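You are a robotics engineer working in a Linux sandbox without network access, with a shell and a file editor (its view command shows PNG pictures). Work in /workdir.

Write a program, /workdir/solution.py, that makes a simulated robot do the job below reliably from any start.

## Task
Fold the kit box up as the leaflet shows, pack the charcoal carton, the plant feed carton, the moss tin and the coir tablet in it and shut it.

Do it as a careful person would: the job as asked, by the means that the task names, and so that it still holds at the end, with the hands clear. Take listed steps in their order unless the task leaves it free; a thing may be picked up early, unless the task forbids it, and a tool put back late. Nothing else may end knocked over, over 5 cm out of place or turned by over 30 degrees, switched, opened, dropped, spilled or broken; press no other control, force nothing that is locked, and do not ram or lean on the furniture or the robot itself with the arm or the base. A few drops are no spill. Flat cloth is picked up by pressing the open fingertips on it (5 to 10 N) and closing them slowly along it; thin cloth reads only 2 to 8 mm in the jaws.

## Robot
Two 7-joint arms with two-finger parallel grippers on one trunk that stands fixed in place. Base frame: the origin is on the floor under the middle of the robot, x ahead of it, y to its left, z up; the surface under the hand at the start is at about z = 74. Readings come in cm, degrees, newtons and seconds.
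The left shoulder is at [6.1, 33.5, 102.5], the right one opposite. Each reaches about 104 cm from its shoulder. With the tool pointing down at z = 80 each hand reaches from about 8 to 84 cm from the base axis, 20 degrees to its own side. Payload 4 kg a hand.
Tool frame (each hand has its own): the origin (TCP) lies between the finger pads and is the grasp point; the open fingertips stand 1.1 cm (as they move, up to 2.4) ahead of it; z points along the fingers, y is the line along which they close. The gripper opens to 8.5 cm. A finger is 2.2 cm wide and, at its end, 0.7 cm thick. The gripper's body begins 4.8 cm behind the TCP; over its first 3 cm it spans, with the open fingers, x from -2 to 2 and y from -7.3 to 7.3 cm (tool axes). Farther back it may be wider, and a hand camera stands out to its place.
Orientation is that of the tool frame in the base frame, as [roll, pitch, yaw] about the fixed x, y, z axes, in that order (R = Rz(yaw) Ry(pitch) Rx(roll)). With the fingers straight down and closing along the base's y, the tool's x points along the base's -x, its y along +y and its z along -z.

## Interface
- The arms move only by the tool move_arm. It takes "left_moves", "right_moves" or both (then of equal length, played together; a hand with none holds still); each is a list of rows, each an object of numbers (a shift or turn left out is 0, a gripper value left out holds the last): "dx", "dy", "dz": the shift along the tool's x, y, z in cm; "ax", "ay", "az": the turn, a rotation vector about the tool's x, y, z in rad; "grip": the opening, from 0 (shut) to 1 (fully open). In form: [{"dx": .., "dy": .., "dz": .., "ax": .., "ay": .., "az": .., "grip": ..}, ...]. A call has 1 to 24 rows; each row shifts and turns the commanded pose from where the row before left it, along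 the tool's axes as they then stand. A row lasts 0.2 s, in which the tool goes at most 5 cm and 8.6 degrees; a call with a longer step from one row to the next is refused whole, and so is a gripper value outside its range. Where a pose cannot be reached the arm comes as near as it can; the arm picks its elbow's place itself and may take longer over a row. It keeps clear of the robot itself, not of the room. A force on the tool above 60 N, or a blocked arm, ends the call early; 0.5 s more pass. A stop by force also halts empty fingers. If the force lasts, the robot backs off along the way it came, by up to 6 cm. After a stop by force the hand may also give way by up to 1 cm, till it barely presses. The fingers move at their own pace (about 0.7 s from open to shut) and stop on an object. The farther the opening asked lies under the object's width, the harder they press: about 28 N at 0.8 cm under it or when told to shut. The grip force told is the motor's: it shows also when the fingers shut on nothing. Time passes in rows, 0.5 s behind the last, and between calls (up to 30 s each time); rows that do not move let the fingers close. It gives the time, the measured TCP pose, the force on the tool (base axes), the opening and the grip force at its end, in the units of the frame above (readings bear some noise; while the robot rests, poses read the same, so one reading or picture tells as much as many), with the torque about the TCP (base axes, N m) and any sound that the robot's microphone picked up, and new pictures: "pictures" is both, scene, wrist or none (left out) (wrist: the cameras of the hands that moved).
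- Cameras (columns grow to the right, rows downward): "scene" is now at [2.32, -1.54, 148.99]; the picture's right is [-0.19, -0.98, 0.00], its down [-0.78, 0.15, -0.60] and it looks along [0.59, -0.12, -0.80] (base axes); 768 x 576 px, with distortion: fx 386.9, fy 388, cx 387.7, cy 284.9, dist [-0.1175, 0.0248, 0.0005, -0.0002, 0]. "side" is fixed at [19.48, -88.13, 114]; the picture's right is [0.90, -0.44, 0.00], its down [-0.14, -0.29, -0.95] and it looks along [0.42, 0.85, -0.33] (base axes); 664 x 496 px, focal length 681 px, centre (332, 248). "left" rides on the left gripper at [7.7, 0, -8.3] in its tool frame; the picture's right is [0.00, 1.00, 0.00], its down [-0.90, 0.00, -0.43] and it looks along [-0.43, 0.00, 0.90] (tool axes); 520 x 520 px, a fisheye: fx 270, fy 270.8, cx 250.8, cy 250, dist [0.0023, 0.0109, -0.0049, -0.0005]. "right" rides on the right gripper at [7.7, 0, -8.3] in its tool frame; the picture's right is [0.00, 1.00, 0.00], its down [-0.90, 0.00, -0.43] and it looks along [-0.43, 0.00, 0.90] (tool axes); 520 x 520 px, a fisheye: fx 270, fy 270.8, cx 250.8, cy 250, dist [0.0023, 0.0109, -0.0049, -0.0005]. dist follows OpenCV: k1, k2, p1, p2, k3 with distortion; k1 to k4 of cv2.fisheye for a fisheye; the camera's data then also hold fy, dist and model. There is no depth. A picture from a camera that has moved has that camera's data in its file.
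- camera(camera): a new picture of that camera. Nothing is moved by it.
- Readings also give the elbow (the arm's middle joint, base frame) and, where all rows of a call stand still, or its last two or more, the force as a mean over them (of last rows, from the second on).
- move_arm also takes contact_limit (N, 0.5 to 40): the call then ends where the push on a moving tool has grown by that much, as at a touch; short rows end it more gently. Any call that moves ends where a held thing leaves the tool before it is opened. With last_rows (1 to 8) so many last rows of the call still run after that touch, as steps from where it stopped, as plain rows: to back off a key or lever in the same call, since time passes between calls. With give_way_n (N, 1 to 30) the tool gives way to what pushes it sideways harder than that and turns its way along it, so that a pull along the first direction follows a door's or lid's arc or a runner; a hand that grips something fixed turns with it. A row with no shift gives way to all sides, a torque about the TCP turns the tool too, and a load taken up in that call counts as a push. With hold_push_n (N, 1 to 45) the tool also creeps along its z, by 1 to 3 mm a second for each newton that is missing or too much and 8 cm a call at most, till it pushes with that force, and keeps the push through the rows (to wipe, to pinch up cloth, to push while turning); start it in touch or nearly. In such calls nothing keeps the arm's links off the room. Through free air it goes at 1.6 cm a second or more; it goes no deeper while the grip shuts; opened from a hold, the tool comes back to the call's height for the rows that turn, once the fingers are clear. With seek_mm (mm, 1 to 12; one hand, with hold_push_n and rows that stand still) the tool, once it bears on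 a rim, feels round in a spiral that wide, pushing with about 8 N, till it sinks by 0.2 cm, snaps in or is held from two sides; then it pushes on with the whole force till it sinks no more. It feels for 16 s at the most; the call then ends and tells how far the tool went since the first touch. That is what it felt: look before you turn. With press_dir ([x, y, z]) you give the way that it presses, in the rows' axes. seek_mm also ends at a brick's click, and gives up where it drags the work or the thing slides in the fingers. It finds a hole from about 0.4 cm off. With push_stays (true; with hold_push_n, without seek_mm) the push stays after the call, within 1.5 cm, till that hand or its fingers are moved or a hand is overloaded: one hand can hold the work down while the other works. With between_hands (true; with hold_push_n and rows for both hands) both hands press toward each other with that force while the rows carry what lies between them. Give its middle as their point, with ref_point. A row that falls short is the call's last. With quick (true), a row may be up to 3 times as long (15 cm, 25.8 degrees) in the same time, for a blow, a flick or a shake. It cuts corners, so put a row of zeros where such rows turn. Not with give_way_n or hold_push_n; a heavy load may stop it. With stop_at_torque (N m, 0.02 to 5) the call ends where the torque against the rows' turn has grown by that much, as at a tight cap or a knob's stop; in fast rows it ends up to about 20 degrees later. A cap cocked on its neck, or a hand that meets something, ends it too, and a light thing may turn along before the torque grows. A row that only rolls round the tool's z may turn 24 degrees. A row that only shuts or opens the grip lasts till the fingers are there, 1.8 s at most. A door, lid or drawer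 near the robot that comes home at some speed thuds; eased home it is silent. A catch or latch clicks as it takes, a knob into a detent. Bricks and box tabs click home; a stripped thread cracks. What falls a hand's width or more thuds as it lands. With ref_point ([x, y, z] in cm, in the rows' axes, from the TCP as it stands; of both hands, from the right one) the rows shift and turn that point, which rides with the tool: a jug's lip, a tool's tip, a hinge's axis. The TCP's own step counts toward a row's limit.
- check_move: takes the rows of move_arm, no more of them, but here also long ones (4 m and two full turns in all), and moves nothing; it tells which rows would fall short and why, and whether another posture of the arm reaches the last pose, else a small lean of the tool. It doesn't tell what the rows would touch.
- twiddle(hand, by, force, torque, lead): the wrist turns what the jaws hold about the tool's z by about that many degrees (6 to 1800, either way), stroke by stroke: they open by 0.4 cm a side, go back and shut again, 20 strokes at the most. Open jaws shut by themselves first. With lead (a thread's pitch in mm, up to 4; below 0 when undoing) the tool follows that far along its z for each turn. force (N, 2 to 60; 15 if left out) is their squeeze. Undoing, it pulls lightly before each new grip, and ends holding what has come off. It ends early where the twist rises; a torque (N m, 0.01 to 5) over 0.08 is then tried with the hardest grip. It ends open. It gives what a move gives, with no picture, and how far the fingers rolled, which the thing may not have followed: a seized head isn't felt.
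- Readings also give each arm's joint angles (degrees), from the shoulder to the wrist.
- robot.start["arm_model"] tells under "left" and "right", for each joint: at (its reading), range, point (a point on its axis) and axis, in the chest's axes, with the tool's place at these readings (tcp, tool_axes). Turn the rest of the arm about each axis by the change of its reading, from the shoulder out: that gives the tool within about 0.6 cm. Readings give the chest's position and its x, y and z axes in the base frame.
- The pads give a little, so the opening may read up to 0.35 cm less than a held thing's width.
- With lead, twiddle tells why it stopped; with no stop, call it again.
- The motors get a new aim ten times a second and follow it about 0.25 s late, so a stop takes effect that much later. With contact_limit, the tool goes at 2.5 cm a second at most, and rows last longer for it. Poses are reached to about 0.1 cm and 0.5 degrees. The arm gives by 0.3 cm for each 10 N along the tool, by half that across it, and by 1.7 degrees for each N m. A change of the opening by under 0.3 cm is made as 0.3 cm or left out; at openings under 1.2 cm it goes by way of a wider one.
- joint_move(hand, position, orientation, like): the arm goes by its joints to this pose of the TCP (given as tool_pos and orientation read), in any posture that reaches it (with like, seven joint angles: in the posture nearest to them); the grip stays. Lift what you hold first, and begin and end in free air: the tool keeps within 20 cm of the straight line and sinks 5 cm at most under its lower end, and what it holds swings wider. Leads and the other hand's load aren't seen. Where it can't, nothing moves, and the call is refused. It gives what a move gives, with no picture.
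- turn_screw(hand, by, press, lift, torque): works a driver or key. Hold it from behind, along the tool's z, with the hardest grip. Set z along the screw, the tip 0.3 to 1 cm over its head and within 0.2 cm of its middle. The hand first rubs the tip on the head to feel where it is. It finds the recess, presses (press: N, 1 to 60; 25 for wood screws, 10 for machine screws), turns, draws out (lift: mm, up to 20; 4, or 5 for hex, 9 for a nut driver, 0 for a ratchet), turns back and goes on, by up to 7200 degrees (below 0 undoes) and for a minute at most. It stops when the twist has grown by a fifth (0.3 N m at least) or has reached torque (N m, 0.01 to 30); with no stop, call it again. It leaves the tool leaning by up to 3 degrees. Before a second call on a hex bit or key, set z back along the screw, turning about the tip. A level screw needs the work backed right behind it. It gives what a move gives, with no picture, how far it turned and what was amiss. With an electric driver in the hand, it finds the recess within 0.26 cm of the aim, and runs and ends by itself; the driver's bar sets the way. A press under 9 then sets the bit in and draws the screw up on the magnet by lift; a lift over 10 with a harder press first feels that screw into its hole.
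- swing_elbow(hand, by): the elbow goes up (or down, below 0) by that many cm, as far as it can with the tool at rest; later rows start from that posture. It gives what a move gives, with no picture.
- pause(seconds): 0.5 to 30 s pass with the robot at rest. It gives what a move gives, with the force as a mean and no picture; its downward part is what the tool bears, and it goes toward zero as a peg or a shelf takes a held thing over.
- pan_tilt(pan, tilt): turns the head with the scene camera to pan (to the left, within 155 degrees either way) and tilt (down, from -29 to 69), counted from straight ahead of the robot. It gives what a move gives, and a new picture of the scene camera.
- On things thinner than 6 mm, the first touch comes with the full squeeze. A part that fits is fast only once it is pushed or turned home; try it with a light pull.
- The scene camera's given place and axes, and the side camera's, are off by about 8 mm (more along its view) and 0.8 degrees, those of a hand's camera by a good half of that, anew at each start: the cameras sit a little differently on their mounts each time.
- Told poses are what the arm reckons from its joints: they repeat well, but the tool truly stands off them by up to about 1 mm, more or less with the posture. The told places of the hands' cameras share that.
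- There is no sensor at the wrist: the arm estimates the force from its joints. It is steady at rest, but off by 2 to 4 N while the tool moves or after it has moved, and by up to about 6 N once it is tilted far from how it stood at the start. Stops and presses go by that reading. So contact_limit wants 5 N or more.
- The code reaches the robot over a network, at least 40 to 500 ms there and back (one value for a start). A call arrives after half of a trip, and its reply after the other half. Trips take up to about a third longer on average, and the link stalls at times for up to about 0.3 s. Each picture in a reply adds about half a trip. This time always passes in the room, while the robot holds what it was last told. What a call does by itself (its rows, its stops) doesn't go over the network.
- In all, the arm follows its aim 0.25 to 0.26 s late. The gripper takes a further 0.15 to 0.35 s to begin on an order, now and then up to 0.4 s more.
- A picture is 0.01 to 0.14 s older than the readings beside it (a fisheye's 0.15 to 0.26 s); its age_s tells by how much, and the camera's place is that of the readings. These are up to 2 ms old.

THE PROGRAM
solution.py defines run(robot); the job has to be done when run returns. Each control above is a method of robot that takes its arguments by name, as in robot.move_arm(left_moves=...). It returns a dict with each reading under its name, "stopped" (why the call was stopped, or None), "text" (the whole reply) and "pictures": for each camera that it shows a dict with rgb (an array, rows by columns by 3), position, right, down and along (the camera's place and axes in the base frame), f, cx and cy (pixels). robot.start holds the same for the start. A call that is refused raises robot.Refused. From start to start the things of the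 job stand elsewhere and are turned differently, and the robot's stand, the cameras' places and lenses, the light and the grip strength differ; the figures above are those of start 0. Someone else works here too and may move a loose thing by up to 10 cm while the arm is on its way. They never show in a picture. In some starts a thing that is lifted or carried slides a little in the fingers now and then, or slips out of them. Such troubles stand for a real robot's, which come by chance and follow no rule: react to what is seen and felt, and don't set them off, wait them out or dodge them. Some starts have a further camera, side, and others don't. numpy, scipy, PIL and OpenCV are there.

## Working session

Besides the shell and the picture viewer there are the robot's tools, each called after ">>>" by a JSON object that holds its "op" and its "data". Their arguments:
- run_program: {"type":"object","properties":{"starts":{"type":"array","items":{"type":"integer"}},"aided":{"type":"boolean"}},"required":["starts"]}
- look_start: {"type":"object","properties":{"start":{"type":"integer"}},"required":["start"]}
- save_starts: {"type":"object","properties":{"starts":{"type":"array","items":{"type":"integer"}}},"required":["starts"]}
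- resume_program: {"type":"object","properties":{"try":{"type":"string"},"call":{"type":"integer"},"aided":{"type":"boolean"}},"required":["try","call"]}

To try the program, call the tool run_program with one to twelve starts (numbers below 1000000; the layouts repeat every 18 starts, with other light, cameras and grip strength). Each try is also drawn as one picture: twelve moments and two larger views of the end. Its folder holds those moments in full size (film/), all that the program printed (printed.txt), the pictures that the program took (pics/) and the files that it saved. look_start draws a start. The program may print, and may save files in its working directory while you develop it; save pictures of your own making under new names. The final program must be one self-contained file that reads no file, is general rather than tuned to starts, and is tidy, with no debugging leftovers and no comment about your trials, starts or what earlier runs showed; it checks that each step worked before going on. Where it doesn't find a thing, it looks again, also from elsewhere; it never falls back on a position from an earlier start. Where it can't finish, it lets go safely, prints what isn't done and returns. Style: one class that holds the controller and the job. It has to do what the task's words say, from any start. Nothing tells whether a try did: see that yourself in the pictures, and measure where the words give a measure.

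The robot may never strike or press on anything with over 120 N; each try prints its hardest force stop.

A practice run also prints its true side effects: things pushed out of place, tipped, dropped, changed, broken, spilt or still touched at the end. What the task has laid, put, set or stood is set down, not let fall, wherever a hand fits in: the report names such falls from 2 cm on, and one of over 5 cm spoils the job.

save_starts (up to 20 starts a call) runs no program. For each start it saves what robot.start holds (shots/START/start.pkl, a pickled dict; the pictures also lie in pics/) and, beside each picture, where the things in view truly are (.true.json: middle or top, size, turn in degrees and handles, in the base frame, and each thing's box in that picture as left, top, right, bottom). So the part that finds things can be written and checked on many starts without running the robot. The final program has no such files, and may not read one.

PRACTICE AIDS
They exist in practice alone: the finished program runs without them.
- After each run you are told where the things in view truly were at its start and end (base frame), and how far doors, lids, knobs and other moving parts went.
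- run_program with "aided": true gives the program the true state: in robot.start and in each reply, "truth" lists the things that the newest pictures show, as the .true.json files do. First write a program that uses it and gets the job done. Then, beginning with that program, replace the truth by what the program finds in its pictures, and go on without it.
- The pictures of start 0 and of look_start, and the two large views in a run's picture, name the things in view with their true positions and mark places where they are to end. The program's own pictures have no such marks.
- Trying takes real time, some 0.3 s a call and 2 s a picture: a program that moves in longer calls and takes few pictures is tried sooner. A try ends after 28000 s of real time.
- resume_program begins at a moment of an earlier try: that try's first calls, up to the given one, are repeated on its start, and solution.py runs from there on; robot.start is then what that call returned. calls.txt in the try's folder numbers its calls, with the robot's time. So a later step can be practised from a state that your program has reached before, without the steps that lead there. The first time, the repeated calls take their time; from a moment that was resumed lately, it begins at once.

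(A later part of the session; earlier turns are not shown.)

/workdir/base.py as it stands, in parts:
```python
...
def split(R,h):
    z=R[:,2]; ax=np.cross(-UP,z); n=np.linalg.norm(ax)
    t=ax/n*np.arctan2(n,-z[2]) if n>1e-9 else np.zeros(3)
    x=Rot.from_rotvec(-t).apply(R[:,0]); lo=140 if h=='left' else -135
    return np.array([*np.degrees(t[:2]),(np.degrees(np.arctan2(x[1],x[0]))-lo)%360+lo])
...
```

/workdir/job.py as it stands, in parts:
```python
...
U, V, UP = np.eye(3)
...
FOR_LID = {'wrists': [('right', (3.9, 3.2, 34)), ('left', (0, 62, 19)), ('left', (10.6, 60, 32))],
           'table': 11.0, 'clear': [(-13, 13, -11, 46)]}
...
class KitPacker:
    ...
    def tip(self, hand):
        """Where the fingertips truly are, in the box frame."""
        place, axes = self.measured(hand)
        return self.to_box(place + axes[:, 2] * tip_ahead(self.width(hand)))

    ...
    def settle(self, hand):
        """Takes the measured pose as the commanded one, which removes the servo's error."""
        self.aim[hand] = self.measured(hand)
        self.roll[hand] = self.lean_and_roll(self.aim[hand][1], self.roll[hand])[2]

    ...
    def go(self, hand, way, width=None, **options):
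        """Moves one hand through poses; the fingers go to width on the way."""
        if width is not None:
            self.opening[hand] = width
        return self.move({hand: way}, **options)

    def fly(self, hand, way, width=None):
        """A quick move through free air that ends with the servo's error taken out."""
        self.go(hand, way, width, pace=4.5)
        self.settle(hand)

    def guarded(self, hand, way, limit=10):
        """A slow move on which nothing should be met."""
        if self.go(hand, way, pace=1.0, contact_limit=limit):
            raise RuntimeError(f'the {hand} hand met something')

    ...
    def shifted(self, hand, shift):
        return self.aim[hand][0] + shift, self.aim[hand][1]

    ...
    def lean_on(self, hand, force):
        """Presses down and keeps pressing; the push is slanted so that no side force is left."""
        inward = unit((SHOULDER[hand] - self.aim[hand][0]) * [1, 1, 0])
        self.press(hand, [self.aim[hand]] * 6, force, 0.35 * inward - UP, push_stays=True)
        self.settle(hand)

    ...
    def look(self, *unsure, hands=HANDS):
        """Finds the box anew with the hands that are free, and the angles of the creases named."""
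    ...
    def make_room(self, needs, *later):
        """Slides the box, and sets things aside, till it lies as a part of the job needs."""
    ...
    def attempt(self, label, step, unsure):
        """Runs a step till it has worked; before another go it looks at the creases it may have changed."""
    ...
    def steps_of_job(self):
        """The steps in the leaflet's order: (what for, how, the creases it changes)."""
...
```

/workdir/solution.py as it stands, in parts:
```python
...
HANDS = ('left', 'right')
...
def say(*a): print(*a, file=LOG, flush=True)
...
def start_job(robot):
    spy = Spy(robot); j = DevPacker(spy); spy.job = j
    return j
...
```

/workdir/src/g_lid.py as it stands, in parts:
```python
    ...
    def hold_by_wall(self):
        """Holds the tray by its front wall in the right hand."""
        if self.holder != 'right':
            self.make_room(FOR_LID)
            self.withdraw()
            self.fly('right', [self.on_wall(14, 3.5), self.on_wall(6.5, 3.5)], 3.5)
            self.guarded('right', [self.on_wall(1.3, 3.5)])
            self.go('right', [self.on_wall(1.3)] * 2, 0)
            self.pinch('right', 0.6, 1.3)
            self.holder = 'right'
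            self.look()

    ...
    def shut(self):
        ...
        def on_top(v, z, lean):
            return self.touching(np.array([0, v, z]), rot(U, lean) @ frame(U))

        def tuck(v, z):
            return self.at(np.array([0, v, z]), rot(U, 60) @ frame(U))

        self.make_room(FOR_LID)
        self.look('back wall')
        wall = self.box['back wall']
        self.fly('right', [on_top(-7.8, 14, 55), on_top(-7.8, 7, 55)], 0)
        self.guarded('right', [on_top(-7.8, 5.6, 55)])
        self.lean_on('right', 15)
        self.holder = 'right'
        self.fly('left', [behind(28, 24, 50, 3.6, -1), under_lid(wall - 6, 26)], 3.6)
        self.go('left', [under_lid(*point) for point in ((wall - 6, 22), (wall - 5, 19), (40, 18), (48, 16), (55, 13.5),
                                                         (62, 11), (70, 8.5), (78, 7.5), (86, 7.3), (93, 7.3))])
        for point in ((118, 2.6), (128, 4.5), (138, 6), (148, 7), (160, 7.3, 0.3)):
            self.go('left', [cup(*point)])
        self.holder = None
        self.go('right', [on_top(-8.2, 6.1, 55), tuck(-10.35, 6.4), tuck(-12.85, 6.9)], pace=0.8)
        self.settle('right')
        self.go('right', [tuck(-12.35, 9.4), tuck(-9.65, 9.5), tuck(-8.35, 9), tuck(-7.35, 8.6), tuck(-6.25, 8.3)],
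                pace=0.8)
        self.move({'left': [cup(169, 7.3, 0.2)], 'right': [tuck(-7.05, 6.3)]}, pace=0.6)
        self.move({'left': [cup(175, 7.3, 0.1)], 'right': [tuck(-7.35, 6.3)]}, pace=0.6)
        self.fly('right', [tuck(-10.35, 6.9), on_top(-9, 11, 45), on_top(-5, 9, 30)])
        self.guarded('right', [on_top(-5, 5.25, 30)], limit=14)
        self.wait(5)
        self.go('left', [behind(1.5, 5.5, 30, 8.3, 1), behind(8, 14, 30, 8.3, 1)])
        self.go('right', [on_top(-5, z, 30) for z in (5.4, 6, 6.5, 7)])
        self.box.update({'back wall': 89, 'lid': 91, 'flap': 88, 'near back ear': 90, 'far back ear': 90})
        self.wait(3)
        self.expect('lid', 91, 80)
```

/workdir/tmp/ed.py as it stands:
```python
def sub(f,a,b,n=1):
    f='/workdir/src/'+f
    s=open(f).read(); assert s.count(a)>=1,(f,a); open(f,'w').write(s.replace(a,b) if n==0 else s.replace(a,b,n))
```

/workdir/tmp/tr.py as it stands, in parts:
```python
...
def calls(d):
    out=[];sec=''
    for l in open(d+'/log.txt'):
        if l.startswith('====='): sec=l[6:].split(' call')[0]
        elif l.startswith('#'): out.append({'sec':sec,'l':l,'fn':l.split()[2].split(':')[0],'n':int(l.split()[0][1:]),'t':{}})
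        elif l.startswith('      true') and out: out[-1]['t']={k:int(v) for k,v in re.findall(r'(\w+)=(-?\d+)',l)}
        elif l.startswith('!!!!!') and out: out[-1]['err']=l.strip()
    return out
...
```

```bash
cd /workdir && grep -h '!!!!!' runs/03[0-6]_*/log.txt | sed 's/[0-9.]\+//g' | sort | uniq -c | sort -rn | head -30; grep -l "has been moved" runs/*/log.txt; DROP='XXX' ./lg 036_start57 'pack the moss' 36 200
```

```text
     23 !!!!! roll the inner wall RuntimeError('the front wall did not stay folded') 
     12 !!!!! pack the charcoal carton RuntimeError('the charcoal carton does not lie still') 
     10 !!!!! shut the box RuntimeError('a pose is out of reach') 
      7 !!!!! roll the inner wall RuntimeError('the inner wall jams on the ears') 
      6 !!!!! pack moss tin RuntimeError('the moss tin is not in sight') 
      6 !!!!! check the moss tin RuntimeError('the moss tin is not in sight') 
      5 !!!!! shut the box RuntimeError('the box is not where or how it should be') 
      4 !!!!! pack the charcoal carton RuntimeError('the charcoal carton is not in the hand') 
      3 !!!!! raise the front wall RuntimeError('the front wall did not stay folded') 
      3 !!!!! pack the plant feed carton RuntimeError('stopped in row  (right hand): the held thing left the tool; the commanded pose is now the measured one') 
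      3 !!!!! crease the wings RuntimeError('a wing did not stay square') 
      2 !!!!! shut the box RuntimeError('the right hand met something') 
      2 !!!!! roll the inner wall RuntimeError('the right hand missed the card') 
      2 !!!!! fold the near side RuntimeError('the near side did not stay folded') 
      2 !!!!! fold the near front ear RuntimeError('a pose is out of reach') 
      2 !!!!! fold the far side RuntimeError('stopped in row  (right hand): the force on the tool passed its limit at  N (the readings are from after the stop); the commanded pose is now the measured one') 
      1 !!!!! shut the box RuntimeError('stopped in row  (left hand): the force on the tool passed its limit at  N (the readings are from after the stop); the commanded pose is now the measured one') 
      1 !!!!! raise the back wall RuntimeError('a pose is out of reach') 
      1 !!!!! pack the plant feed carton RuntimeError('the plant feed carton does not lie in the box') 
      1 !!!!! pack the moss tin RuntimeError('the fingers did not close on the moss tin alone') 
      1 !!!!! pack coir tablet RuntimeError('the coir tablet does not lie in the box') 
      1 !!!!! let go RuntimeError('a pose is out of reach') 
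      1 !!!!! fold the near side RuntimeError('the left hand met something') 
      1 !!!!! fold the near side RuntimeError('stopped in row  (right hand): the force on the tool passed its limit at  N (the readings are from after the stop); the commanded pose is now the measured one') 
      1 !!!!! fold the near front ear RuntimeError('the right hand met something') 
      1 !!!!! fold the far side RuntimeError('the far side did not stay folded') 
===== pack the moss tin call 331 t=741
#332 742s stand_by L[-6.08,42.94,22.61] w0.0 e0.10 j6=70 Fl[-1,-2,-2] Fr[0,0,2]
      true (53.20,10.80,0.0) BW=30 FBE=85 FS=90 FLAP=69 IW=89 NBE=84 NFE=90 NS=90 NW=93 WT=90
#333 744s withdraw Fl[0,-2,-2] R[-6.06,-14.02,20.62] w0.0 e0.07 j6=70 Fr[4,2,1]
      true (53.20,10.80,0.0) FFE=90 FS=90 FLAP=69 FW=89 IW=89 NFE=90 NS=90 NW=93 WT=90
#334 745s look Fl[0,-2,-2] R[-6.06,-13.99,20.57] w0.0 e0.06 j6=70 Fr[4,2,1]
      true (53.20,10.80,0.0) FFE=90 FS=90 FLAP=69 FW=89 IW=89 NFE=90 NS=90 NW=93 WT=90
      SEEN 0.94 (53.26,10.83,0.6) BW=30 FBE=89 FFE=90 FS=90 FW=95 FLAP=70 FW=90 IW=90 NBE=84 NFE=90 NS=90 NW=93 WT=90 err [(0.1), (0.0), (0.6)] {} 0.0s
#335 747s glance Fl[-2,-2,-1] R[-14.86,-25.42,19.64] w0.0 e0.07 j6=59 Fr[0,0,1]
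      true (53.20,10.80,0.0) FFE=90 FW=93 FLAP=69 FW=89 IW=89 NFE=90 NS=90 NW=93 WT=90
#336 747s glance Fl[-2,-2,-1] R[-14.85,-25.38,19.61] w0.0 e0.06 j6=59 Fr[0,1,2]
      true (53.20,10.80,0.0) FFE=90 FW=93 FLAP=69 FW=89 IW=89 NFE=90 NS=90 NW=93 WT=90
      THING moss tin (44.8,-14.6,0) sure 0.88 true (44.7, -14.8, 75.0, 146.0, 0) find
#337 751s pick Fl[-2,-2,-2] R[-8.82,-25.38,7.03] w6.5 e0.06 j6=40 Fr[1,1,2]
      true (53.20,10.80,0.0) FFE=90 FS=90 FLAP=69 FW=89 IW=89 NFE=90 NS=90 NW=93 WT=90
#338 752s pick Fl[-2,-2,-3] R[-8.76,-25.36,7.02] w6.5 e0.05 j6=40 Fr[1,1,1]
      true (53.20,10.80,0.0) FFE=90 FS=90 FLAP=69 FW=89 IW=89 NFE=90 NS=90 NW=93 WT=90
      THING moss tin (44.8,-14.7,0) sure 0.82 true (44.7, -14.8, 75.0, 146.0, 0) pick
#339 753s pick Fl[-2,-2,-3] R[-8.68,-25.44,4.05] w6.5 e0.11 j6=36 Fr[2,0,0]
      true (53.20,10.80,0.0) FFE=90 FS=90 FLAP=69 FW=89 IW=89 NFE=90 NS=90 NW=93 WT=90
#340 755s pick Fl[-2,-2,-3] R[-8.77,-25.41,1.08] w6.5 e0.02 j6=31 Fr[1,0,1]
      true (53.20,10.80,0.0) FFE=90 FS=90 FLAP=69 FW=89 IW=89 NFE=90 NS=90 NW=93 WT=90
#341 757s pick Fl[-2,-2,-2] R[-8.77,-25.41,0.63] w4.2 e0.04 j6=31 Fr[1,0,1]
      true (53.20,10.80,0.0) FFE=90 FS=90 FLAP=69 FW=89 IW=89 NFE=90 NS=90 NW=93 WT=90
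!!!!! pack the moss tin RuntimeError('the fingers did not close on the moss tin alone') 
#342 758s let_go L[-5.96,50.94,22.59] w0.0 e0.04 j6=74 Fl[-1,-3,0] Fr[1,0,2]
      true (53.20,10.80,0.0) FFE=90 FS=90 FLAP=69 FW=89 IW=89 NBE=84 NFE=90 NS=90 WT=90
#343 760s let_go Fl[-1,-3,0] R[-8.76,-25.39,0.92] w5.8 e0.02 j6=31 Fr[1,0,1]
      true (53.20,10.80,0.0) FFE=90 FS=90 FLAP=69 FW=89 IW=89 NBE=84 NFE=90 NS=90 WT=90
#344 761s let_go Fl[-1,-3,-1] R[-8.68,-25.43,7.95] w5.8 e0.10 j6=42 Fr[0,0,1]
      true (53.20,10.80,0.0) FFE=90 FS=90 FLAP=69 FW=89 IW=89 NBE=84 NFE=90 NS=90 WT=90
#345 763s withdraw L[-5.97,50.96,22.59] w0.0 e0.02 j6=74 Fl[-2,-3,-1] R[-8.69,-25.47,18.11] w5.8 e0.04 j6=59 Fr[2,-1,-1]
      true (53.20,10.80,0.0) FFE=90 FS=90 FLAP=69 FW=89 IW=89 NFE=90 NS=90 NW=93 WT=90
#346 765s withdraw L[-5.98,15.98,20.57] w0.0 e0.10 j6=64 Fl[-2,-1,-2] R[-6.05,-13.98,20.67] w0.0 e0.05 j6=70 Fr[1,0,0]
      true (53.20,10.80,0.0) BW=30 FW=93 FLAP=69 FW=89 IW=89 NBE=84 NFE=90 NW=93 WT=90
#347 766s withdraw L[-5.99,16.0,20.65] w0.0 e0.01 j6=64 Fl[-2,-1,-2] R[-6.07,-13.98,20.68] w0.0 e0.07 j6=70 Fr[1,0,0]
```

```bash
cd /workdir && DROP='XXX' ./lg 036_start64 'near front ear' 30 220
```

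```text
(no output)
```

```bash
cd /workdir && awk '/===== pack the moss/{f=1} f' runs/036_start57/log.txt | grep THING | head -5; awk '/===== fold the near front ear/{f=1} f' runs/036_start64/log.txt | head -40 | sed -E 's/:[0-9]+(<[a-z_]+:[0-9]+)?//' | cut -c1-220
```

```text
      THING moss tin (44.8,-14.6,0) sure 0.88 true (44.7, -14.8, 75.0, 146.0, 0) find
      THING moss tin (44.8,-14.7,0) sure 0.82 true (44.7, -14.8, 75.0, 146.0, 0) pick
      THING moss tin (48.2,-19.9,0) sure 0.88 true (48.1, -20.0, 75.0, 149.0, 0) find
      THING moss tin (48.2,-20.0,0) sure 0.82 true (48.1, -20.0, 75.0, 149.0, 0) pick
      THING moss tin (50.2,14.8,0) sure 0.88 true (50.2, 14.7, 75.3, 179.0, 0) find
===== fold the near front ear call 46 t=105
      PLAN [62.2 17.   0.3] -> [58.8 10.   0. ] ['moss tin'] short [ 5.5 -1.4] edge 46.25
#47 107s withdraw Fl[0,2,-2] R[-0.67,-4.59,3.97] w0.0 e3.44 j6=43 Fr[-1,1,2]
      true (61.90,16.70,0.0) FBE=-38 FFE=-38 FS=93 NBE=-37 NFE=-37 NS=92
#48 109s withdraw L[-5.26,16.22,19.61] w0.0 e0.07 j6=71 Fl[0,1,0] R[-0.65,-4.61,16.89] w0.0 e0.03 j6=58 Fr[0,1,1]
      true (61.90,16.70,0.0) FFE=-38 FS=93 NBE=-37 NFE=-37 NS=92
#49 110s withdraw L[-5.96,16.04,19.61] w0.0 e0.06 j6=70 Fl[0,0,-1] R[-5.85,-13.93,19.6] w0.0 e0.15 j6=82 Fr[-1,0,1]
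      true (61.90,16.70,0.0) FFE=-38 NBE=-37 NFE=-37 NS=92
#50 112s glance Fl[1,1,-1] R[-15.05,-31.7,19.61] w0.0 e0.05 j6=64 Fr[-1,0,0]
      true (61.90,16.70,0.0) FBE=-38 FS=93 NBE=-37 NFE=-37 NS=92
#51 114s glance Fl[1,0,-1] R[-15.07,-31.81,19.73] w0.0 e0.16 j6=64 Fr[-1,0,0]
      true (61.90,16.70,0.0) FBE=-38 FS=93 NBE=-37 NFE=-37 NS=92
      THING moss tin (53.4,-14.8,0) sure 0.88 true (53.4, -14.8, 75.0, -36.0, 0) find
#52 117s pick Fl[0,1,-2] R[-9.02,-31.89,7.09] w6.5 e0.14 j6=50 Fr[0,0,1]
      true (61.90,16.70,0.0) FBE=-38 NBE=-37 NFE=-37 NS=92
#53 118s pick Fl[0,1,-2] R[-9.04,-31.9,7.11] w6.5 e0.03 j6=50 Fr[0,0,1]
      true (61.90,16.70,0.0) FBE=-38 NBE=-37 NFE=-37 NS=92
      THING moss tin (53.3,-14.8,0) sure 0.79 true (53.4, -14.8, 75.0, -36.0, 0) pick
#54 119s pick Fl[0,1,-2] R[-9.02,-31.7,4.12] w6.5 e0.10 j6=46 Fr[0,-1,2]
      true (61.90,16.70,0.0) FBE=-38 NBE=-37 NFE=-37 NS=92
#55 121s pick Fl[0,1,-2] R[-8.66,-31.96,1.86] w6.6 e0.85 j6=42 Fr[-1,1,2] STOP stopped in row 4 (right hand): the force on the tool changed by as much as was asked; the commanded pose now lies on the row's line,as far al
      true (61.90,16.70,0.0) FBE=-38 NBE=-37 NFE=-37 NS=92
!!!!! fold the near front ear RuntimeError('the right hand met something') 
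#56 122s let_go L[-6.0,24.07,19.64] w0.0 e0.10 j6=71 Fl[-1,0,0] Fr[-1,1,3]
      true (61.90,16.70,0.0) NBE=-37 NFE=-37
#57 124s let_go Fl[-1,-1,-1] R[-8.66,-31.95,2.25] w8.1 e0.10 j6=42 Fr[0,1,0]
      true (61.90,16.70,0.0) NBE=-37 NFE=-37
#58 125s let_go Fl[-1,0,-1] R[-8.76,-31.88,9.29] w8.1 e0.09 j6=51 Fr[0,-1,0]
      true (61.90,16.70,0.0) NBE=-37 NFE=-37
#59 126s withdraw L[-5.97,24.04,19.63] w0.0 e0.05 j6=71 Fl[0,1,-1] R[-8.73,-31.99,17.73] w8.1 e0.11 j6=63 Fr[-1,1,1]
      true (61.90,16.70,0.0) FBE=-38 NBE=-37 NFE=-37
#60 128s withdraw L[-5.93,15.91,19.54] w0.0 e0.13 j6=70 Fl[0,2,-1] R[-6.06,-14.02,19.54] w0.0 e0.07 j6=83 Fr[0,-1,0]
      true (61.90,16.70,0.0) FFE=-38 NBE=-37 NFE=-37 NS=92
#61 129s withdraw L[-5.92,16.04,19.5] w0.0 e0.12 j6=70 Fl[0,2,-1] R[-6.0,-14.03,19.56] w0.0 e0.04 j6=82 Fr[-1,0,0]
      true (61.90,16.70,0.0) FFE=-38 NBE=-37 NFE=-37 NS=92
#62 130s look L[-5.91,16.04,19.48] w0.0 e0.02 j6=70 Fl[0,2,-1] R[-5.95,-14.05,19.62] w0.0 e0.08 j6=82 Fr[0,-1,-1]
      true (61.90,16.70,0.0) FFE=-38 NBE=-37 NFE=-37 NS=92
      SEEN 0.91 (61.84,16.68,0.1) FBE=-33 FFE=-33 FS=93 NBE=-33 NFE=-38 NS=94 err [(-0.1), (-0.0), (0.1)] {'NFE': -1} 0.2s
      PLAN [61.8 16.7  0.1] -> [58.8 10.   0. ] ['moss tin'] short [ 5.  -1.4] edge 46.25
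#63 131s withdraw L[-6.09,16.07,19.59] w0.0 e0.12 j6=70 Fl[1,1,0] R[-5.91,-13.97,19.67] w0.0 e0.13 j6=81 Fr[0,-1,0]
```

```bash
cd /workdir && python3 - <<'E'
exec(open('tmp/ed.py').read())
sub('g_lid.py', """        self.make_room(FOR_LID)
        self.look('back wall')
        wall = self.box['back wall']
        self.fly('right', [on_top(-7.8, 14, 55)""", """        self.things.clear()
        self.make_room(FOR_LID)
        self.look('back wall')
        wall = self.box['back wall']
        self.fly('right', [on_top(-7.8, 14, 55)""")
sub('g_lid.py', """        self.lean_on('right', 15)
        self.holder = 'right'
""", """        self.lean_on('right', 15)
        self.holder = 'right'
        if self.tip('right')[2] < 5:
            raise RuntimeError('the front wall is not under the finger')
""")
sub('g_lid.py', """        self.go('right', [on_top(-8.2, 6.1, 55), tuck(-10.35, 6.4), tuck(-12.85, 6.9)], pace=0.8)
        self.settle('right')
        self.go('right', [tuck(-12.35, 9.4), tuck(-9.65, 9.5), tuck(-8.35, 9), tuck(-7.35, 8.6), tuck(-6.25, 8.3)],
                pace=0.8)
""", """        self.fly('right', [self.shifted('right', 1.6 * UP)])
        self.go('right', [tuck(v, z) for v, z in ((-10.35, 6.5), (-13, 6.5), (-12.35, 9.4), (-9.65, 9.5), (-8.35, 9),
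                                                  (-7.35, 8.6), (-6.25, 8.3))], pace=0.8)
""")
E
cat > tmp/b_shut.py <<'E'
def body(j):
    for s in j.steps_of_job()[-1:]: j.attempt(*s)
E
./mkres 036_start58 373 tmp/b_shut.py; cat runs/036_start58/calls.txt | sed -n '372,376p' | cut -c1-150
```

```text
372 850.3 s move_arm
373 851.3 s move_arm
374 854.2 s move_arm
375 855.2 s move_arm
376 858.7 s move_arm
```

```bash
cd /workdir && cat > mkres <<'E'
#!/usr/bin/env python3
# mkres body.py RUN_START:CALL[:STATECALL] ... : builds solution.py that restores the job's state of that call (chosen by time) and runs body(j)
import sys,pickle,zlib,base64,os
out='import zlib, base64\nSTATES = {}\n'
for a in sys.argv[2:]:
    d,n,*m=a.split(':'); n=int(n); m=int(m[0]) if m else n
    t=float([l for l in open(f'/workdir/runs/{d}/calls.txt') if l.split()[0]==str(n)][0].split()[1])
    blob=base64.b64encode(zlib.compress(open(f'/workdir/runs/{d}/state_{m:04d}.pkl','rb').read())).decode()
    out+=f'STATES[{t}] = ("{a}", "{blob}")\n'
open('/workdir/tmp/x1.py','w').write(out+f'''
{open(sys.argv[1]).read()}
def run(robot):
    tag, blob = STATES[min(STATES, key=lambda t: abs(t - robot.start['time']))]
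    j = start_job(robot); fresh = {{k: getattr(j, k) for k in ('aim', 'opening')}}
    vars(j).update(pickle.loads(zlib.decompress(base64.b64decode(blob))))
    if tag.count(':') > 1:
        vars(j).update(fresh)
        for h in HANDS: j.settle(h)
    say('RESUMED', tag); body(j, tag)
''')
os.system('/workdir/build tmp/x1.py')
E
grep '===== shut' runs/036_start{58,64,69,57}/log.txt
cat > tmp/b_shut.py <<'E'
def body(j, tag):
    if tag.count(':') > 1:
        j.box.update({'y': 9.2}); j.look('back wall', 'lid', 'flap')
    for s in j.steps_of_job()[-1:]: j.attempt(*s)
E
./mkres tmp/b_shut.py 036_start58:373 036_start64:404 036_start69:389:364
```

```text
runs/036_start58/log.txt:===== shut the box call 373 t=851
runs/036_start64/log.txt:===== shut the box call 404 t=816
runs/036_start69/log.txt:===== shut the box call 364 t=876
runs/036_start57/log.txt:===== shut the box call 408 t=868
```

>>> {"op": "resume_program", "data": {"try": "036_start58", "call": 373, "aided": true}}

```text
start 58: the program ran to its end; ended at 909 s after 25 calls; force stops 0; side effects: none; picture: runs/037_start58/film.png
truly, at the start (base frame, cm): kit box middle [57.5, 10.0, 74.1], turned 17.0 degrees; charcoal carton middle [66.3, -16.1, 75.0], turned 176.0 degrees; kit box inside top [57.4, 10.2, 74.3], turned 17.0 degrees; plant feed carton middle [81.5, -8.0, 75.0], turned 154.0 degrees; moss tin middle [51.6, -18.7, 75.0], turned 3.0 degrees; coir tablet middle [89.8, -9.5, 74.9], turned 18.0 degrees; kit box back wall middle [54.2, 20.7, 74.1], turned to -0.0 degrees (shut 90.0, open 0.0); kit box left back ear middle [44.0, 17.5, 74.1], turned to 0.0 degrees (shut 90.0, open 0.0); kit box left side middle [47.2, 6.9, 74.1], turned to -0.0 degrees (shut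 90.0, open 0.0); kit box lid middle [51.0, 31.0, 74.1], turned to 0.0 degrees (shut 90.0, open 0.0); kit box right back ear middle [64.4, 23.8, 74.1], turned to 0.0 degrees (shut 90.0, open 0.0); kit box left lid wing middle [41.7, 28.4, 74.1], turned to 0.0 degrees (shut 90.0, open 0.0); kit box right side middle [67.7, 13.1, 74.1], turned to -0.0 degrees (shut 90.0, open 0.0); kit box right lid wing middle [60.2, 34.1, 74.1], turned to 0.0 degrees (shut 90.0, open 0.0); kit box front wall middle [60.8, -0.7, 74.1], turned to -0.0 degrees (shut 90.0, open 0.0); kit box left front ear middle [50.5, -3.9, 74.1], turned to -0.0 degrees (shut 90.0, open 0.0)
truly, at the end (base frame, cm): kit box middle [57.4, 7.5, 74.1], turned 4.0 degrees; charcoal carton middle [54.3, 4.2, 75.3], turned -86.0 degrees; kit box inside top [57.4, 7.6, 74.3], turned 4.0 degrees; plant feed carton middle [61.1, 10.9, 75.3], turned -87.0 degrees; moss tin middle [54.2, 11.4, 75.3], turned 36.0 degrees; coir tablet middle [60.8, 3.9, 75.2], turned 67.0 degrees; kit box wall top middle [58.0, -0.9, 79.2], turned to 91.2 degrees (shut 90.0, open 0.0); kit box left front ear middle [52.7, -1.2, 76.7], turned to 89.6 degrees (shut 90.0, open 0.0); kit box lid flap middle [57.9, 0.0, 77.5], turned to 88.1 degrees (shut 90.0, open 0.0); kit box front wall middle [58.0, -1.2, 76.7], turned to 89.4 degrees (shut 90.0, open 0.0); kit box inner wall middle [57.9, -0.5, 76.7], turned to 88.0 degrees (shut 90.0, open 0.0); kit box left back ear middle [51.6, 15.5, 76.7], turned to 89.4 degrees (shut 90.0, open 0.0); kit box lid middle [57.4, 8.2, 79.4], turned to 91.4 degrees (shut 90.0, open 0.0); kit box back wall middle [56.9, 16.2, 76.7], turned to 87.4 degrees (shut 90.0, open 0.0); kit box left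 lid wing middle [49.8, 7.3, 77.4], turned to 92.1 degrees (shut 90.0, open 0.0); kit box right front ear middle [63.2, -0.5, 76.7], turned to 89.6 degrees (shut 90.0, open 0.0)
truly, parts that move: kit box back wall turns from 90 (shut) to 0 (open) degrees: -0 at the start, -0.3 to 90.5 on the way, 87.4 at the end; kit box left back ear turns from 90 (shut) to 0 (open) degrees: 0 at the start, -69.5 to 147.2 on the way, 89.4 at the end; kit box left side turns from 90 (shut) to 0 (open) degrees: -0 at the start, -0 to 158.1 on the way, 89.9 at the end; kit box lid turns from 90 (shut) to 0 (open) degrees: 0 at the start, -2 to 91.4 on the way, 91.4 at the end; kit box right back ear turns from 90 (shut) to 0 (open) degrees: 0 at the start, -73 to 146.2 on the way, 89.6 at the end; kit box left lid wing turns from 90 (shut) to 0 (open) degrees: 0 at the start, -0.2 to 155.6 on the way, 92.1 at the end; kit box right side turns from 90 (shut) to 0 (open) degrees: -0 at the start, -0 to 159.2 on the way, 89.8 at the end; kit box right lid wing turns from 90 (shut) to 0 (open) degrees: 0 at the start, 0 to 158.8 on the way, 93.9 at the end
```

>>> {"op": "resume_program", "data": {"try": "036_start69", "call": 389, "aided": true}}

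```text
start 69: the program ran to its end; ended at 993 s after 29 calls; force stops 0; side effects: none; picture: runs/038_start69/film.png
truly, at the start (base frame, cm): kit box middle [50.7, 19.9, 74.1], turned 41.0 degrees; charcoal carton middle [65.9, -18.5, 75.0], turned -12.0 degrees; kit box inside top [50.6, 20.1, 74.3], turned 41.0 degrees; plant feed carton middle [64.8, -2.3, 75.0], turned 97.0 degrees; moss tin middle [51.9, -6.1, 75.0], turned 68.0 degrees; coir tablet middle [43.9, -12.7, 74.9], turned 28.0 degrees; kit box back wall middle [43.3, 28.4, 74.1], turned to -0.0 degrees (shut 90.0, open 0.0); kit box right side middle [58.8, 27.0, 74.1], turned to -0.0 degrees (shut 90.0, open 0.0); kit box right back ear middle [51.4, 35.4, 74.1], turned to 0.0 degrees (shut 90.0, open 0.0); kit box left side middle [42.6, 12.9, 74.1], turned to 0.0 degrees (shut 90.0, open 0.0); kit box left back ear middle [35.3, 21.3, 74.1], turned to 0.0 degrees (shut 90.0, open 0.0); kit box front wall middle [58.1, 11.5, 74.1], turned to -0.0 degrees (shut 90.0, open 0.0); kit box lid middle [36.3, 36.5, 74.1], turned to -0.0 degrees (shut 90.0, open 0.0); kit box right front ear middle [66.2, 18.5, 74.1], turned to -0.0 degrees (shut 90.0, open 0.0); kit box wall top middle [60.0, 9.3, 74.1], turned to -0.0 degrees (shut 90.0, open 0.0); kit box left front ear middle [50.0, 4.4, 74.1], turned to -0.0 degrees (shut 90.0, open 0.0)
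truly, at the end (base frame, cm): kit box middle [48.2, 8.9, 74.1], turned 0.0 degrees; charcoal carton middle [44.7, 6.0, 75.3], turned 90.0 degrees; kit box inside top [48.2, 9.1, 74.3], turned 0.0 degrees; plant feed carton middle [52.0, 12.2, 75.3], turned 89.0 degrees; moss tin middle [45.3, 13.0, 75.3], turned 97.0 degrees; coir tablet middle [51.3, 5.2, 75.2], turned 58.0 degrees; kit box wall top middle [48.1, 0.5, 79.2], turned to 93.1 degrees (shut 90.0, open 0.0); kit box left front ear middle [42.9, 0.6, 76.7], turned to 89.6 degrees (shut 90.0, open 0.0); kit box left back ear middle [42.9, 17.3, 76.7], turned to 89.4 degrees (shut 90.0, open 0.0); kit box lid flap middle [48.1, 1.4, 77.2], turned to 87.3 degrees (shut 90.0, open 0.0); kit box front wall middle [48.1, 0.2, 76.7], turned to 89.5 degrees (shut 90.0, open 0.0); kit box inner wall middle [48.1, 0.9, 76.7], turned to 86.1 degrees (shut 90.0, open 0.0); kit box back wall middle [48.2, 17.7, 76.7], turned to 87.5 degrees (shut 90.0, open 0.0); kit box lid middle [48.2, 9.6, 79.3], turned to 92.3 degrees (shut 90.0, open 0.0); kit box right front ear middle [53.3, 0.5, 76.7], turned to 89.6 degrees (shut 90.0, open 0.0); kit box left lid wing middle [40.6, 9.3, 77.3], turned to 93.2 degrees (shut 90.0, open 0.0)
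truly, parts that move: kit box back wall turns from 90 (shut) to 0 (open) degrees: -0 at the start, -0.3 to 90.6 on the way, 87.5 at the end; kit box right side turns from 90 (shut) to 0 (open) degrees: -0 at the start, -0 to 158.9 on the way, 89.7 at the end; kit box right back ear turns from 90 (shut) to 0 (open) degrees: 0 at the start, -71.8 to 145.2 on the way, 89.4 at the end; kit box left side turns from 90 (shut) to 0 (open) degrees: 0 at the start, 0 to 158.3 on the way, 89.6 at the end; kit box left back ear turns from 90 (shut) to 0 (open) degrees: 0 at the start, -70.1 to 145 on the way, 89.4 at the end; kit box front wall turns from 90 (shut) to 0 (open) degrees: -0 at the start, -0 to 90.6 on the way, 89.5 at the end; kit box lid turns from 90 (shut) to 0 (open) degrees: -0 at the start, -1.3 to 92.3 on the way, 92.3 at the end; kit box right front ear turns from 90 (shut) to 0 (open) degrees: -0 at the start, -71.9 to 144 on the way, 89.6 at the end
```

```bash
cd /workdir; for d in 037_start58 038_start69; do echo $d; awk '/===== shut/{f=1} f' runs/$d/log.txt | sed -E 's/:[0-9]+(<[a-z_]+:[0-9]+)?//; s/ (FBE|FFE|NBE|NFE|FS|NS|IW|WT|FW|NW)=[0-9]+//g' | awk '/^#/{printf "%s", $0; next} {print}' | sed -E 's/ +/ /g' | cut -c1-220 | sed -n '5,32p'; done
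```

```text
037_start58
 SEEN 0.96 (57.31,8.89,3.3) BW=31 FLAP=70 err [(0.0), (-0.1), (0.3)] {'BW': -1} 0.2s
#3 858s shut Fl[-1,-3,0] R[-0.08,-7.72,7.5] w0.0 e0.13 j6=35 Fr[1,-4,-3] true (57.30,9.00,3.0) FLAP=70
#4 860s shut Fl[-1,-3,0] R[0.02,-7.81,6.13] w0.0 e0.05 j6=34 Fr[3,-2,-4] true (57.30,9.00,3.0) FLAP=70
#5 862s lean_on Fl[-2,-3,0] R[-0.18,-7.87,5.58] w0.0 e0.66 j6=33 Fr[4,-1,14] true (57.30,9.00,3.0) FLAP=70
#6 865s shut L[0.03,33.09,8.74] w3.6 e0.10 j6=86 Fl[-2,-4,-1] Fr[4,-1,15] true (57.30,9.00,3.0) FLAP=70
#7 869s shut L[0.06,9.26,5.99] w3.6 e0.23 j6=51 Fl[-1,0,-2] Fr[4,-1,15] true (57.30,9.00,3.0) BW=90 LID=7
#8 871s shut L[0.1,8.4,5.86] w4.1 e0.35 j6=52 Fl[-2,1,-1] Fr[3,-3,16] true (57.30,9.00,3.0) tilt1 BW=90 LID=21
#9 872s shut L[0.22,7.67,6.55] w6.0 e0.42 j6=44 Fl[0,1,-2] Fr[2,-5,16] true (57.30,9.00,3.0) tilt4 BW=90 LID=30
#10 873s shut L[0.16,6.8,6.81] w7.5 e0.36 j6=40 Fl[-2,-4,-1] Fr[3,-5,15] true (57.30,8.90,3.0) tilt3 BW=90 LID=32
#11 875s shut L[0.14,5.99,6.59] w8.2 e0.27 j6=38 Fl[-1,-2,0] Fr[4,-4,15] true (57.30,8.90,3.0) tilt1 BW=90 LID=46
#12 876s shut L[0.1,5.57,5.99] w8.2 e0.30 j6=37 Fl[-1,-1,0] Fr[4,-3,15] true (57.30,8.90,3.0) BW=90 FLAP=70 LID=61
#13 877s shut Fl[-1,-3,0] R[-0.52,-8.14,5.9] w0.0 e1.32 j6=33 Fr[1,-2,-4] true (57.30,8.40,3.0) BW=90 FLAP=70 LID=64
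#14 882s shut Fl[-2,-1,2] R[0.01,-6.26,8.37] w0.0 e0.07 j6=35 Fr[3,-6,-5] true (57.40,7.50,4.0) BW=90 FLAP=133 LID=60
#15 884s shut L[0.16,5.2,5.77] w8.0 e0.52 j6=39 Fl[-3,0,5] R[0.01,-7.04,6.38] w0.0 e0.08 j6=34 Fr[4,-5,-6] true (57.40,7.50,4.0) BW=90 FLAP=131 LID=70
#16 885s shut L[0.22,5.01,5.64] w7.9 e0.73 j6=41 Fl[-4,-2,8] R[-0.06,-7.29,6.36] w0.0 e0.10 j6=34 Fr[2,-4,-7] true (57.40,7.50,4.0) BW=88 FLAP=135 LID=77
#17 887s shut Fl[-2,-2,2] R[0.0,-4.87,9.51] w0.0 e0.20 j6=44 Fr[2,-1,-2] true (57.40,7.50,4.0) BW=90 FLAP=96 LID=80
#18 889s shut Fl[-2,-3,0] R[-0.01,-5.04,5.55] w0.0 e0.06 j6=40 Fr[0,-2,-2] true (57.40,7.50,4.0) BW=90 FLAP=90 LID=90
#19 895s shut Fl[-2,-3,0] Fr[0,-3,-2] true (57.40,7.50,4.0) BW=90 FLAP=90 LID=90
#20 898s shut L[0.02,13.03,16.03] w7.8 e0.15 j6=55 Fl[-2,-4,-1] Fr[0,-3,-2] true (57.40,7.50,4.0) FLAP=89 LID=91
#21 899s shut Fl[-2,-4,-1] R[0.0,-5.08,7.3] w0.0 e0.09 j6=42 Fr[-1,-3,-2] true (57.40,7.50,4.0) FLAP=88 LID=91
#22 903s shut Fl[-2,-4,-1] Fr[-1,-3,-2] true (57.40,7.50,4.0) FLAP=88 LID=91
#23 905s withdraw L[0.09,13.05,17.9] w7.8 e0.17 j6=57 Fl[-3,-4,0] R[0.03,-5.07,16.88] w0.0 e0.08 j6=53 Fr[1,-2,-3] true (57.40,7.50,4.0) BW=87 FLAP=88 LID=91
#24 907s withdraw L[-5.9,16.07,19.71] w0.0 e0.19 j6=64 Fl[-1,-4,-2] R[-5.96,-14.05,19.54] w0.0 e0.08 j6=73 Fr[-1,-3,0] true (57.40,7.50,4.0) BW=87 FLAP=88 LID=91
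#25 908s look L[-5.9,16.07,19.71] w0.0 e0.00 j6=64 Fl[-1,-4,-2] R[-5.96,-14.04,19.55] w0.0 e0.01 j6=73 Fr[-1,-3,0] true (57.40,7.50,4.0) BW=87 FLAP=88 LID=91
 SEEN 0.92 (57.34,7.48,3.6) BW=89 FLAP=88 LID=87 err [(-0.1), (-0.0), (-0.4)] {'LID': -5} 0.1s
038_start69
#5 936s look L[-5.96,16.04,25.89] w0.0 e0.05 j6=70 Fl[-1,2,-1] R[-5.96,-13.97,25.85] w0.0 e0.01 j6=75 Fr[0,2,-2] true (48.10,9.20,-1.0) BW=46 FLAP=70 LID=34
 SEEN 0.81 (48.06,9.12,-0.4) BW=65 FLAP=108 LID=8 err [(-0.0), (-0.1), (0.6)] {'BW': 19} 0.2s
#6 939s shut Fl[0,1,0] R[-0.01,-7.83,7.6] w0.0 e0.04 j6=19 Fr[0,-1,-2] true (48.10,9.20,-1.0) FLAP=70 LID=34
#7 940s shut Fl[0,1,0] R[0.01,-7.84,6.18] w0.0 e0.04 j6=17 Fr[-1,-2,-4] true (48.10,9.20,-1.0) FLAP=70 LID=34
#8 943s lean_on Fl[0,1,0] R[-0.08,-7.87,5.6] w0.0 e0.61 j6=16 Fr[3,3,14] true (48.10,9.20,-1.0) FLAP=70 LID=34
#9 946s shut L[-0.06,23.41,20.25] w3.6 e0.07 j6=81 Fl[0,1,0] Fr[4,3,15] true (48.10,9.20,-1.0) FLAP=70 LID=34
#10 951s shut L[0.06,9.1,5.75] w3.6 e0.14 j6=51 Fl[1,2,0] Fr[4,3,15] true (48.10,9.20,-1.0) BW=79 LID=42
#11 952s shut L[0.12,8.17,5.71] w4.1 e0.13 j6=52 Fl[-1,4,0] Fr[4,2,15] true (48.10,9.20,-1.0) BW=90 LID=37
#12 954s shut L[0.11,7.32,6.26] w5.9 e0.11 j6=44 Fl[0,3,-1] Fr[3,1,14] true (48.10,9.20,-1.0) tilt1 BW=90 LID=38
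#13 956s shut L[0.1,6.49,6.48] w7.2 e0.12 j6=38 Fl[1,5,0] Fr[4,1,14] true (48.10,9.20,-1.0) BW=90 FLAP=70 LID=47
#14 957s shut L[0.04,5.69,6.36] w8.1 e0.10 j6=33 Fl[0,3,0] Fr[5,1,14] true (48.10,9.20,-1.0) tilt1 BW=90 FLAP=70 LID=58
#15 958s shut L[0.05,5.25,5.93] w8.2 e0.21 j6=32 Fl[0,4,4] Fr[4,1,15] true (48.10,9.10,-1.0) BW=90 FLAP=70 LID=68
#16 959s shut Fl[0,3,6] R[-0.26,-8.34,6.16] w0.0 e1.12 j6=16 Fr[2,-3,-5] true (48.10,9.10,-1.0) BW=90 FLAP=65 LID=67
#17 964s shut Fl[1,5,2] R[-0.01,-6.31,8.47] w0.0 e0.17 j6=17 Fr[1,-8,-2] true (48.20,9.10,-1.0) BW=86 FLAP=123 LID=75
#18 966s shut L[0.07,5.32,5.22] w7.8 e0.18 j6=32 Fl[0,8,2] R[-0.05,-6.97,6.36] w0.0 e0.11 j6=16 Fr[1,-5,-3] true (48.20,9.10,0.0) BW=87 FLAP=116 LID=82
#19 967s shut L[0.16,5.16,5.19] w7.9 e0.31 j6=32 Fl[-1,5,9] R[-0.06,-7.27,6.18] w0.0 e0.16 j6=16 Fr[2,-5,-6] true (48.20,9.00,-1.0) BW=87 FLAP=112 LID=84
#20 969s shut Fl[-2,1,0] R[-0.15,-9.03,10.45] w0.0 e4.69 j6=25 Fr[0,0,-5] STOP stopped in row 3 (left hand): the held thing left the tool; the commanded pose is now the measured one[[6.2,38.2,-8.5,108.4,-23.3,31.8,7.3],[
#21 971s shut Fl[-1,2,0] R[-0.0,-5.02,9.29] w0.0 e0.08 j6=32 Fr[1,-1,-2] true (48.20,8.90,-1.0) BW=89 FLAP=93 LID=86
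#22 973s shut Fl[-1,1,0] R[-0.03,-5.07,5.64] w0.0 e0.08 j6=26 Fr[1,1,0] true (48.20,8.90,-1.0) BW=89 FLAP=89 LID=91
#23 979s shut Fl[-1,1,0] Fr[0,1,0] true (48.20,8.90,-1.0) BW=89 FLAP=89 LID=91
#24 982s shut L[0.1,12.87,15.8] w7.7 e0.15 j6=52 Fl[0,1,0] Fr[0,1,0] true (48.20,8.90,0.0) FLAP=87 LID=92
#25 984s shut Fl[1,2,1] R[0.01,-5.07,7.35] w0.0 e0.07 j6=29 Fr[1,0,-2] true (48.20,8.90,0.0) FLAP=87 LID=92
#26 987s shut Fl[1,2,1] Fr[1,0,-2] true (48.20,8.90,0.0) FLAP=87 LID=92
#27 989s withdraw L[-0.01,12.86,17.63] w7.7 e0.16 j6=55 Fl[0,0,1] R[-0.05,-5.01,16.96] w0.0 e0.08 j6=42 Fr[1,2,-2] true (48.20,8.90,0.0) BW=88 FLAP=87 LID=92
#28 991s withdraw L[-5.96,15.9,19.43] w0.0 e0.17 j6=58 Fl[0,2,-1] R[-6.01,-14.01,19.59] w0.0 e0.02 j6=64 Fr[1,0,-2] true (48.20,8.90,0.0) BW=88 FLAP=87 LID=92
#29 992s look L[-5.97,15.91,19.42] w0.0 e0.01 j6=58 Fl[0,2,-1] R[-6.0,-14.0,19.59] w0.0 e0.01 j6=64 Fr[1,0,-2] true (48.20,8.90,0.0) BW=88 FLAP=87 LID=92
 SEEN 0.96 (48.11,8.87,-0.4) BW=89 FLAP=88 LID=87 err [(-0.1), (-0.0), (-0.4)] {'LID': -5} 0.1s
```

```bash
cd /workdir && python3 - <<'E'
exec(open('tmp/ed.py').read())
sub('g_lid.py', """        wall = self.box['back wall']
        self.fly('right', [on_top(-7.8, 14, 55)""", """        wall = min(33, self.box['back wall'])
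        self.fly('right', [on_top(-7.8, 14, 55)""")
sub('g_lid.py', """        self.fly('right', [self.shifted('right', 1.6 * UP)])
        self.go('right', [tuck(v, z) for v, z in ((-10.35, 6.5), (-13, 6.5), (-12.35, 9.4), (-9.65, 9.5), (-8.35, 9),
                                                  (-7.35, 8.6), (-6.25, 8.3))], pace=0.8)
""", """        self.fly('right', [self.shifted('right', 1.7 * UP)])
        for way in (((-10.35, 6.5), (-14, 6.5), (-14, 4)), ((-9.2, 4), (-9.2, 4)),
                    ((-13, 4.5), (-12.35, 9.4), (-9.65, 9.5), (-8.35, 9), (-7.35, 8.6), (-6.25, 8.3))):
            self.go('right', [tuck(*point) for point in way], pace=0.8)
""")
sub('g_lid.py', """        self.guarded('right', [on_top(-5, 5.25, 30)], limit=14)
""", """        self.guarded('right', [on_top(-5, 5.1, 30)], limit=15)
""")
E
cat > lg4 <<'E'
#!/bin/bash
# lg4 RUN_START 'section regex' from to
awk "/===== $2/{f=1} f" runs/$1/log.txt | sed -E 's/:[0-9]+(<[a-z_]+:[0-9]+)?//; s/ ('"${DROP:-FBE|FFE|NBE|NFE|FS|NS|IW|WT|FW|NW}"')=-?[0-9]+//g' | awk '/^#/{printf "\n%s", $0; next} /^ +true/{printf "%s", $0; next} {printf "\n%s", $0}' | sed -E 's/ +/ /g' | cut -c1-${W:-220} | sed -n "${3:-1},${4:-40}p"
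E
chmod +x lg4
./mkres tmp/b_shut.py 036_start58:373 036_start69:389:364
```

```text
(no output)
```

>>> {"op": "resume_program", "data": {"try": "036_start58", "call": 373, "aided": true}}

```text
start 58: the program ran to its end; ended at 914 s after 28 calls; force stops 0; side effects: none; picture: runs/039_start58/film.png
truly, at the start (base frame, cm): kit box middle [57.5, 10.0, 74.1], turned 17.0 degrees; charcoal carton middle [66.3, -16.1, 75.0], turned 176.0 degrees; kit box inside top [57.4, 10.2, 74.3], turned 17.0 degrees; plant feed carton middle [81.5, -8.0, 75.0], turned 154.0 degrees; moss tin middle [51.6, -18.7, 75.0], turned 3.0 degrees; coir tablet middle [89.8, -9.5, 74.9], turned 18.0 degrees; kit box back wall middle [54.2, 20.7, 74.1], turned to -0.0 degrees (shut 90.0, open 0.0); kit box left back ear middle [44.0, 17.5, 74.1], turned to 0.0 degrees (shut 90.0, open 0.0); kit box left side middle [47.2, 6.9, 74.1], turned to -0.0 degrees (shut 90.0, open 0.0); kit box lid middle [51.0, 31.0, 74.1], turned to 0.0 degrees (shut 90.0, open 0.0); kit box right back ear middle [64.4, 23.8, 74.1], turned to 0.0 degrees (shut 90.0, open 0.0); kit box left lid wing middle [41.7, 28.4, 74.1], turned to 0.0 degrees (shut 90.0, open 0.0); kit box right side middle [67.7, 13.1, 74.1], turned to -0.0 degrees (shut 90.0, open 0.0); kit box right lid wing middle [60.2, 34.1, 74.1], turned to 0.0 degrees (shut 90.0, open 0.0); kit box front wall middle [60.8, -0.7, 74.1], turned to -0.0 degrees (shut 90.0, open 0.0); kit box left front ear middle [50.5, -3.9, 74.1], turned to -0.0 degrees (shut 90.0, open 0.0)
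truly, at the end (base frame, cm): kit box middle [57.4, 8.6, 74.1], turned 3.0 degrees; charcoal carton middle [54.2, 5.3, 75.3], turned -86.0 degrees; kit box inside top [57.4, 8.7, 74.3], turned 3.0 degrees; plant feed carton middle [61.0, 12.0, 75.3], turned -87.0 degrees; moss tin middle [54.1, 12.5, 75.3], turned 36.0 degrees; coir tablet middle [60.7, 5.2, 75.2], turned 67.0 degrees; kit box wall top middle [57.9, 0.2, 79.2], turned to 90.8 degrees (shut 90.0, open 0.0); kit box left back ear middle [51.6, 16.6, 76.7], turned to 89.5 degrees (shut 90.0, open 0.0); kit box front wall middle [57.9, -0.1, 76.7], turned to 89.4 degrees (shut 90.0, open 0.0); kit box lid flap middle [57.8, 1.1, 77.0], turned to 86.8 degrees (shut 90.0, open 0.0); kit box inner wall middle [57.8, 0.6, 76.7], turned to 88.4 degrees (shut 90.0, open 0.0); kit box back wall middle [56.8, 17.3, 76.7], turned to 87.6 degrees (shut 90.0, open 0.0); kit box lid middle [57.3, 9.3, 79.2], turned to 92.9 degrees (shut 90.0, open 0.0); kit box right back ear middle [62.2, 17.2, 76.7], turned to 89.5 degrees (shut 90.0, open 0.0); kit box left lid wing middle [49.7, 8.5, 77.2], turned to 91.8 degrees (shut 90.0, open 0.0); kit box left side middle [49.2, 8.1, 76.7], turned to 89.9 degrees (shut 90.0, open 0.0)
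truly, parts that move: kit box back wall turns from 90 (shut) to 0 (open) degrees: -0 at the start, -0 to 90.6 on the way, 87.6 at the end; kit box left back ear turns from 90 (shut) to 0 (open) degrees: 0 at the start, 0 to 90.4 on the way, 89.5 at the end; kit box left side turns from 90 (shut) to 0 (open) degrees: -0 at the start, -0 to 89.9 on the way, 89.9 at the end; kit box lid turns from 90 (shut) to 0 (open) degrees: 0 at the start, -1 to 92.9 on the way, 92.9 at the end; kit box right back ear turns from 90 (shut) to 0 (open) degrees: 0 at the start, 0 to 90.3 on the way, 89.5 at the end; kit box left lid wing turns from 90 (shut) to 0 (open) degrees: 0 at the start, 0 to 92.1 on the way, 91.8 at the end; kit box right side turns from 90 (shut) to 0 (open) degrees: -0 at the start, -0 to 89.8 on the way, 89.8 at the end; kit box right lid wing turns from 90 (shut) to 0 (open) degrees: 0 at the start, 0 to 94 on the way, 93.5 at the end
```

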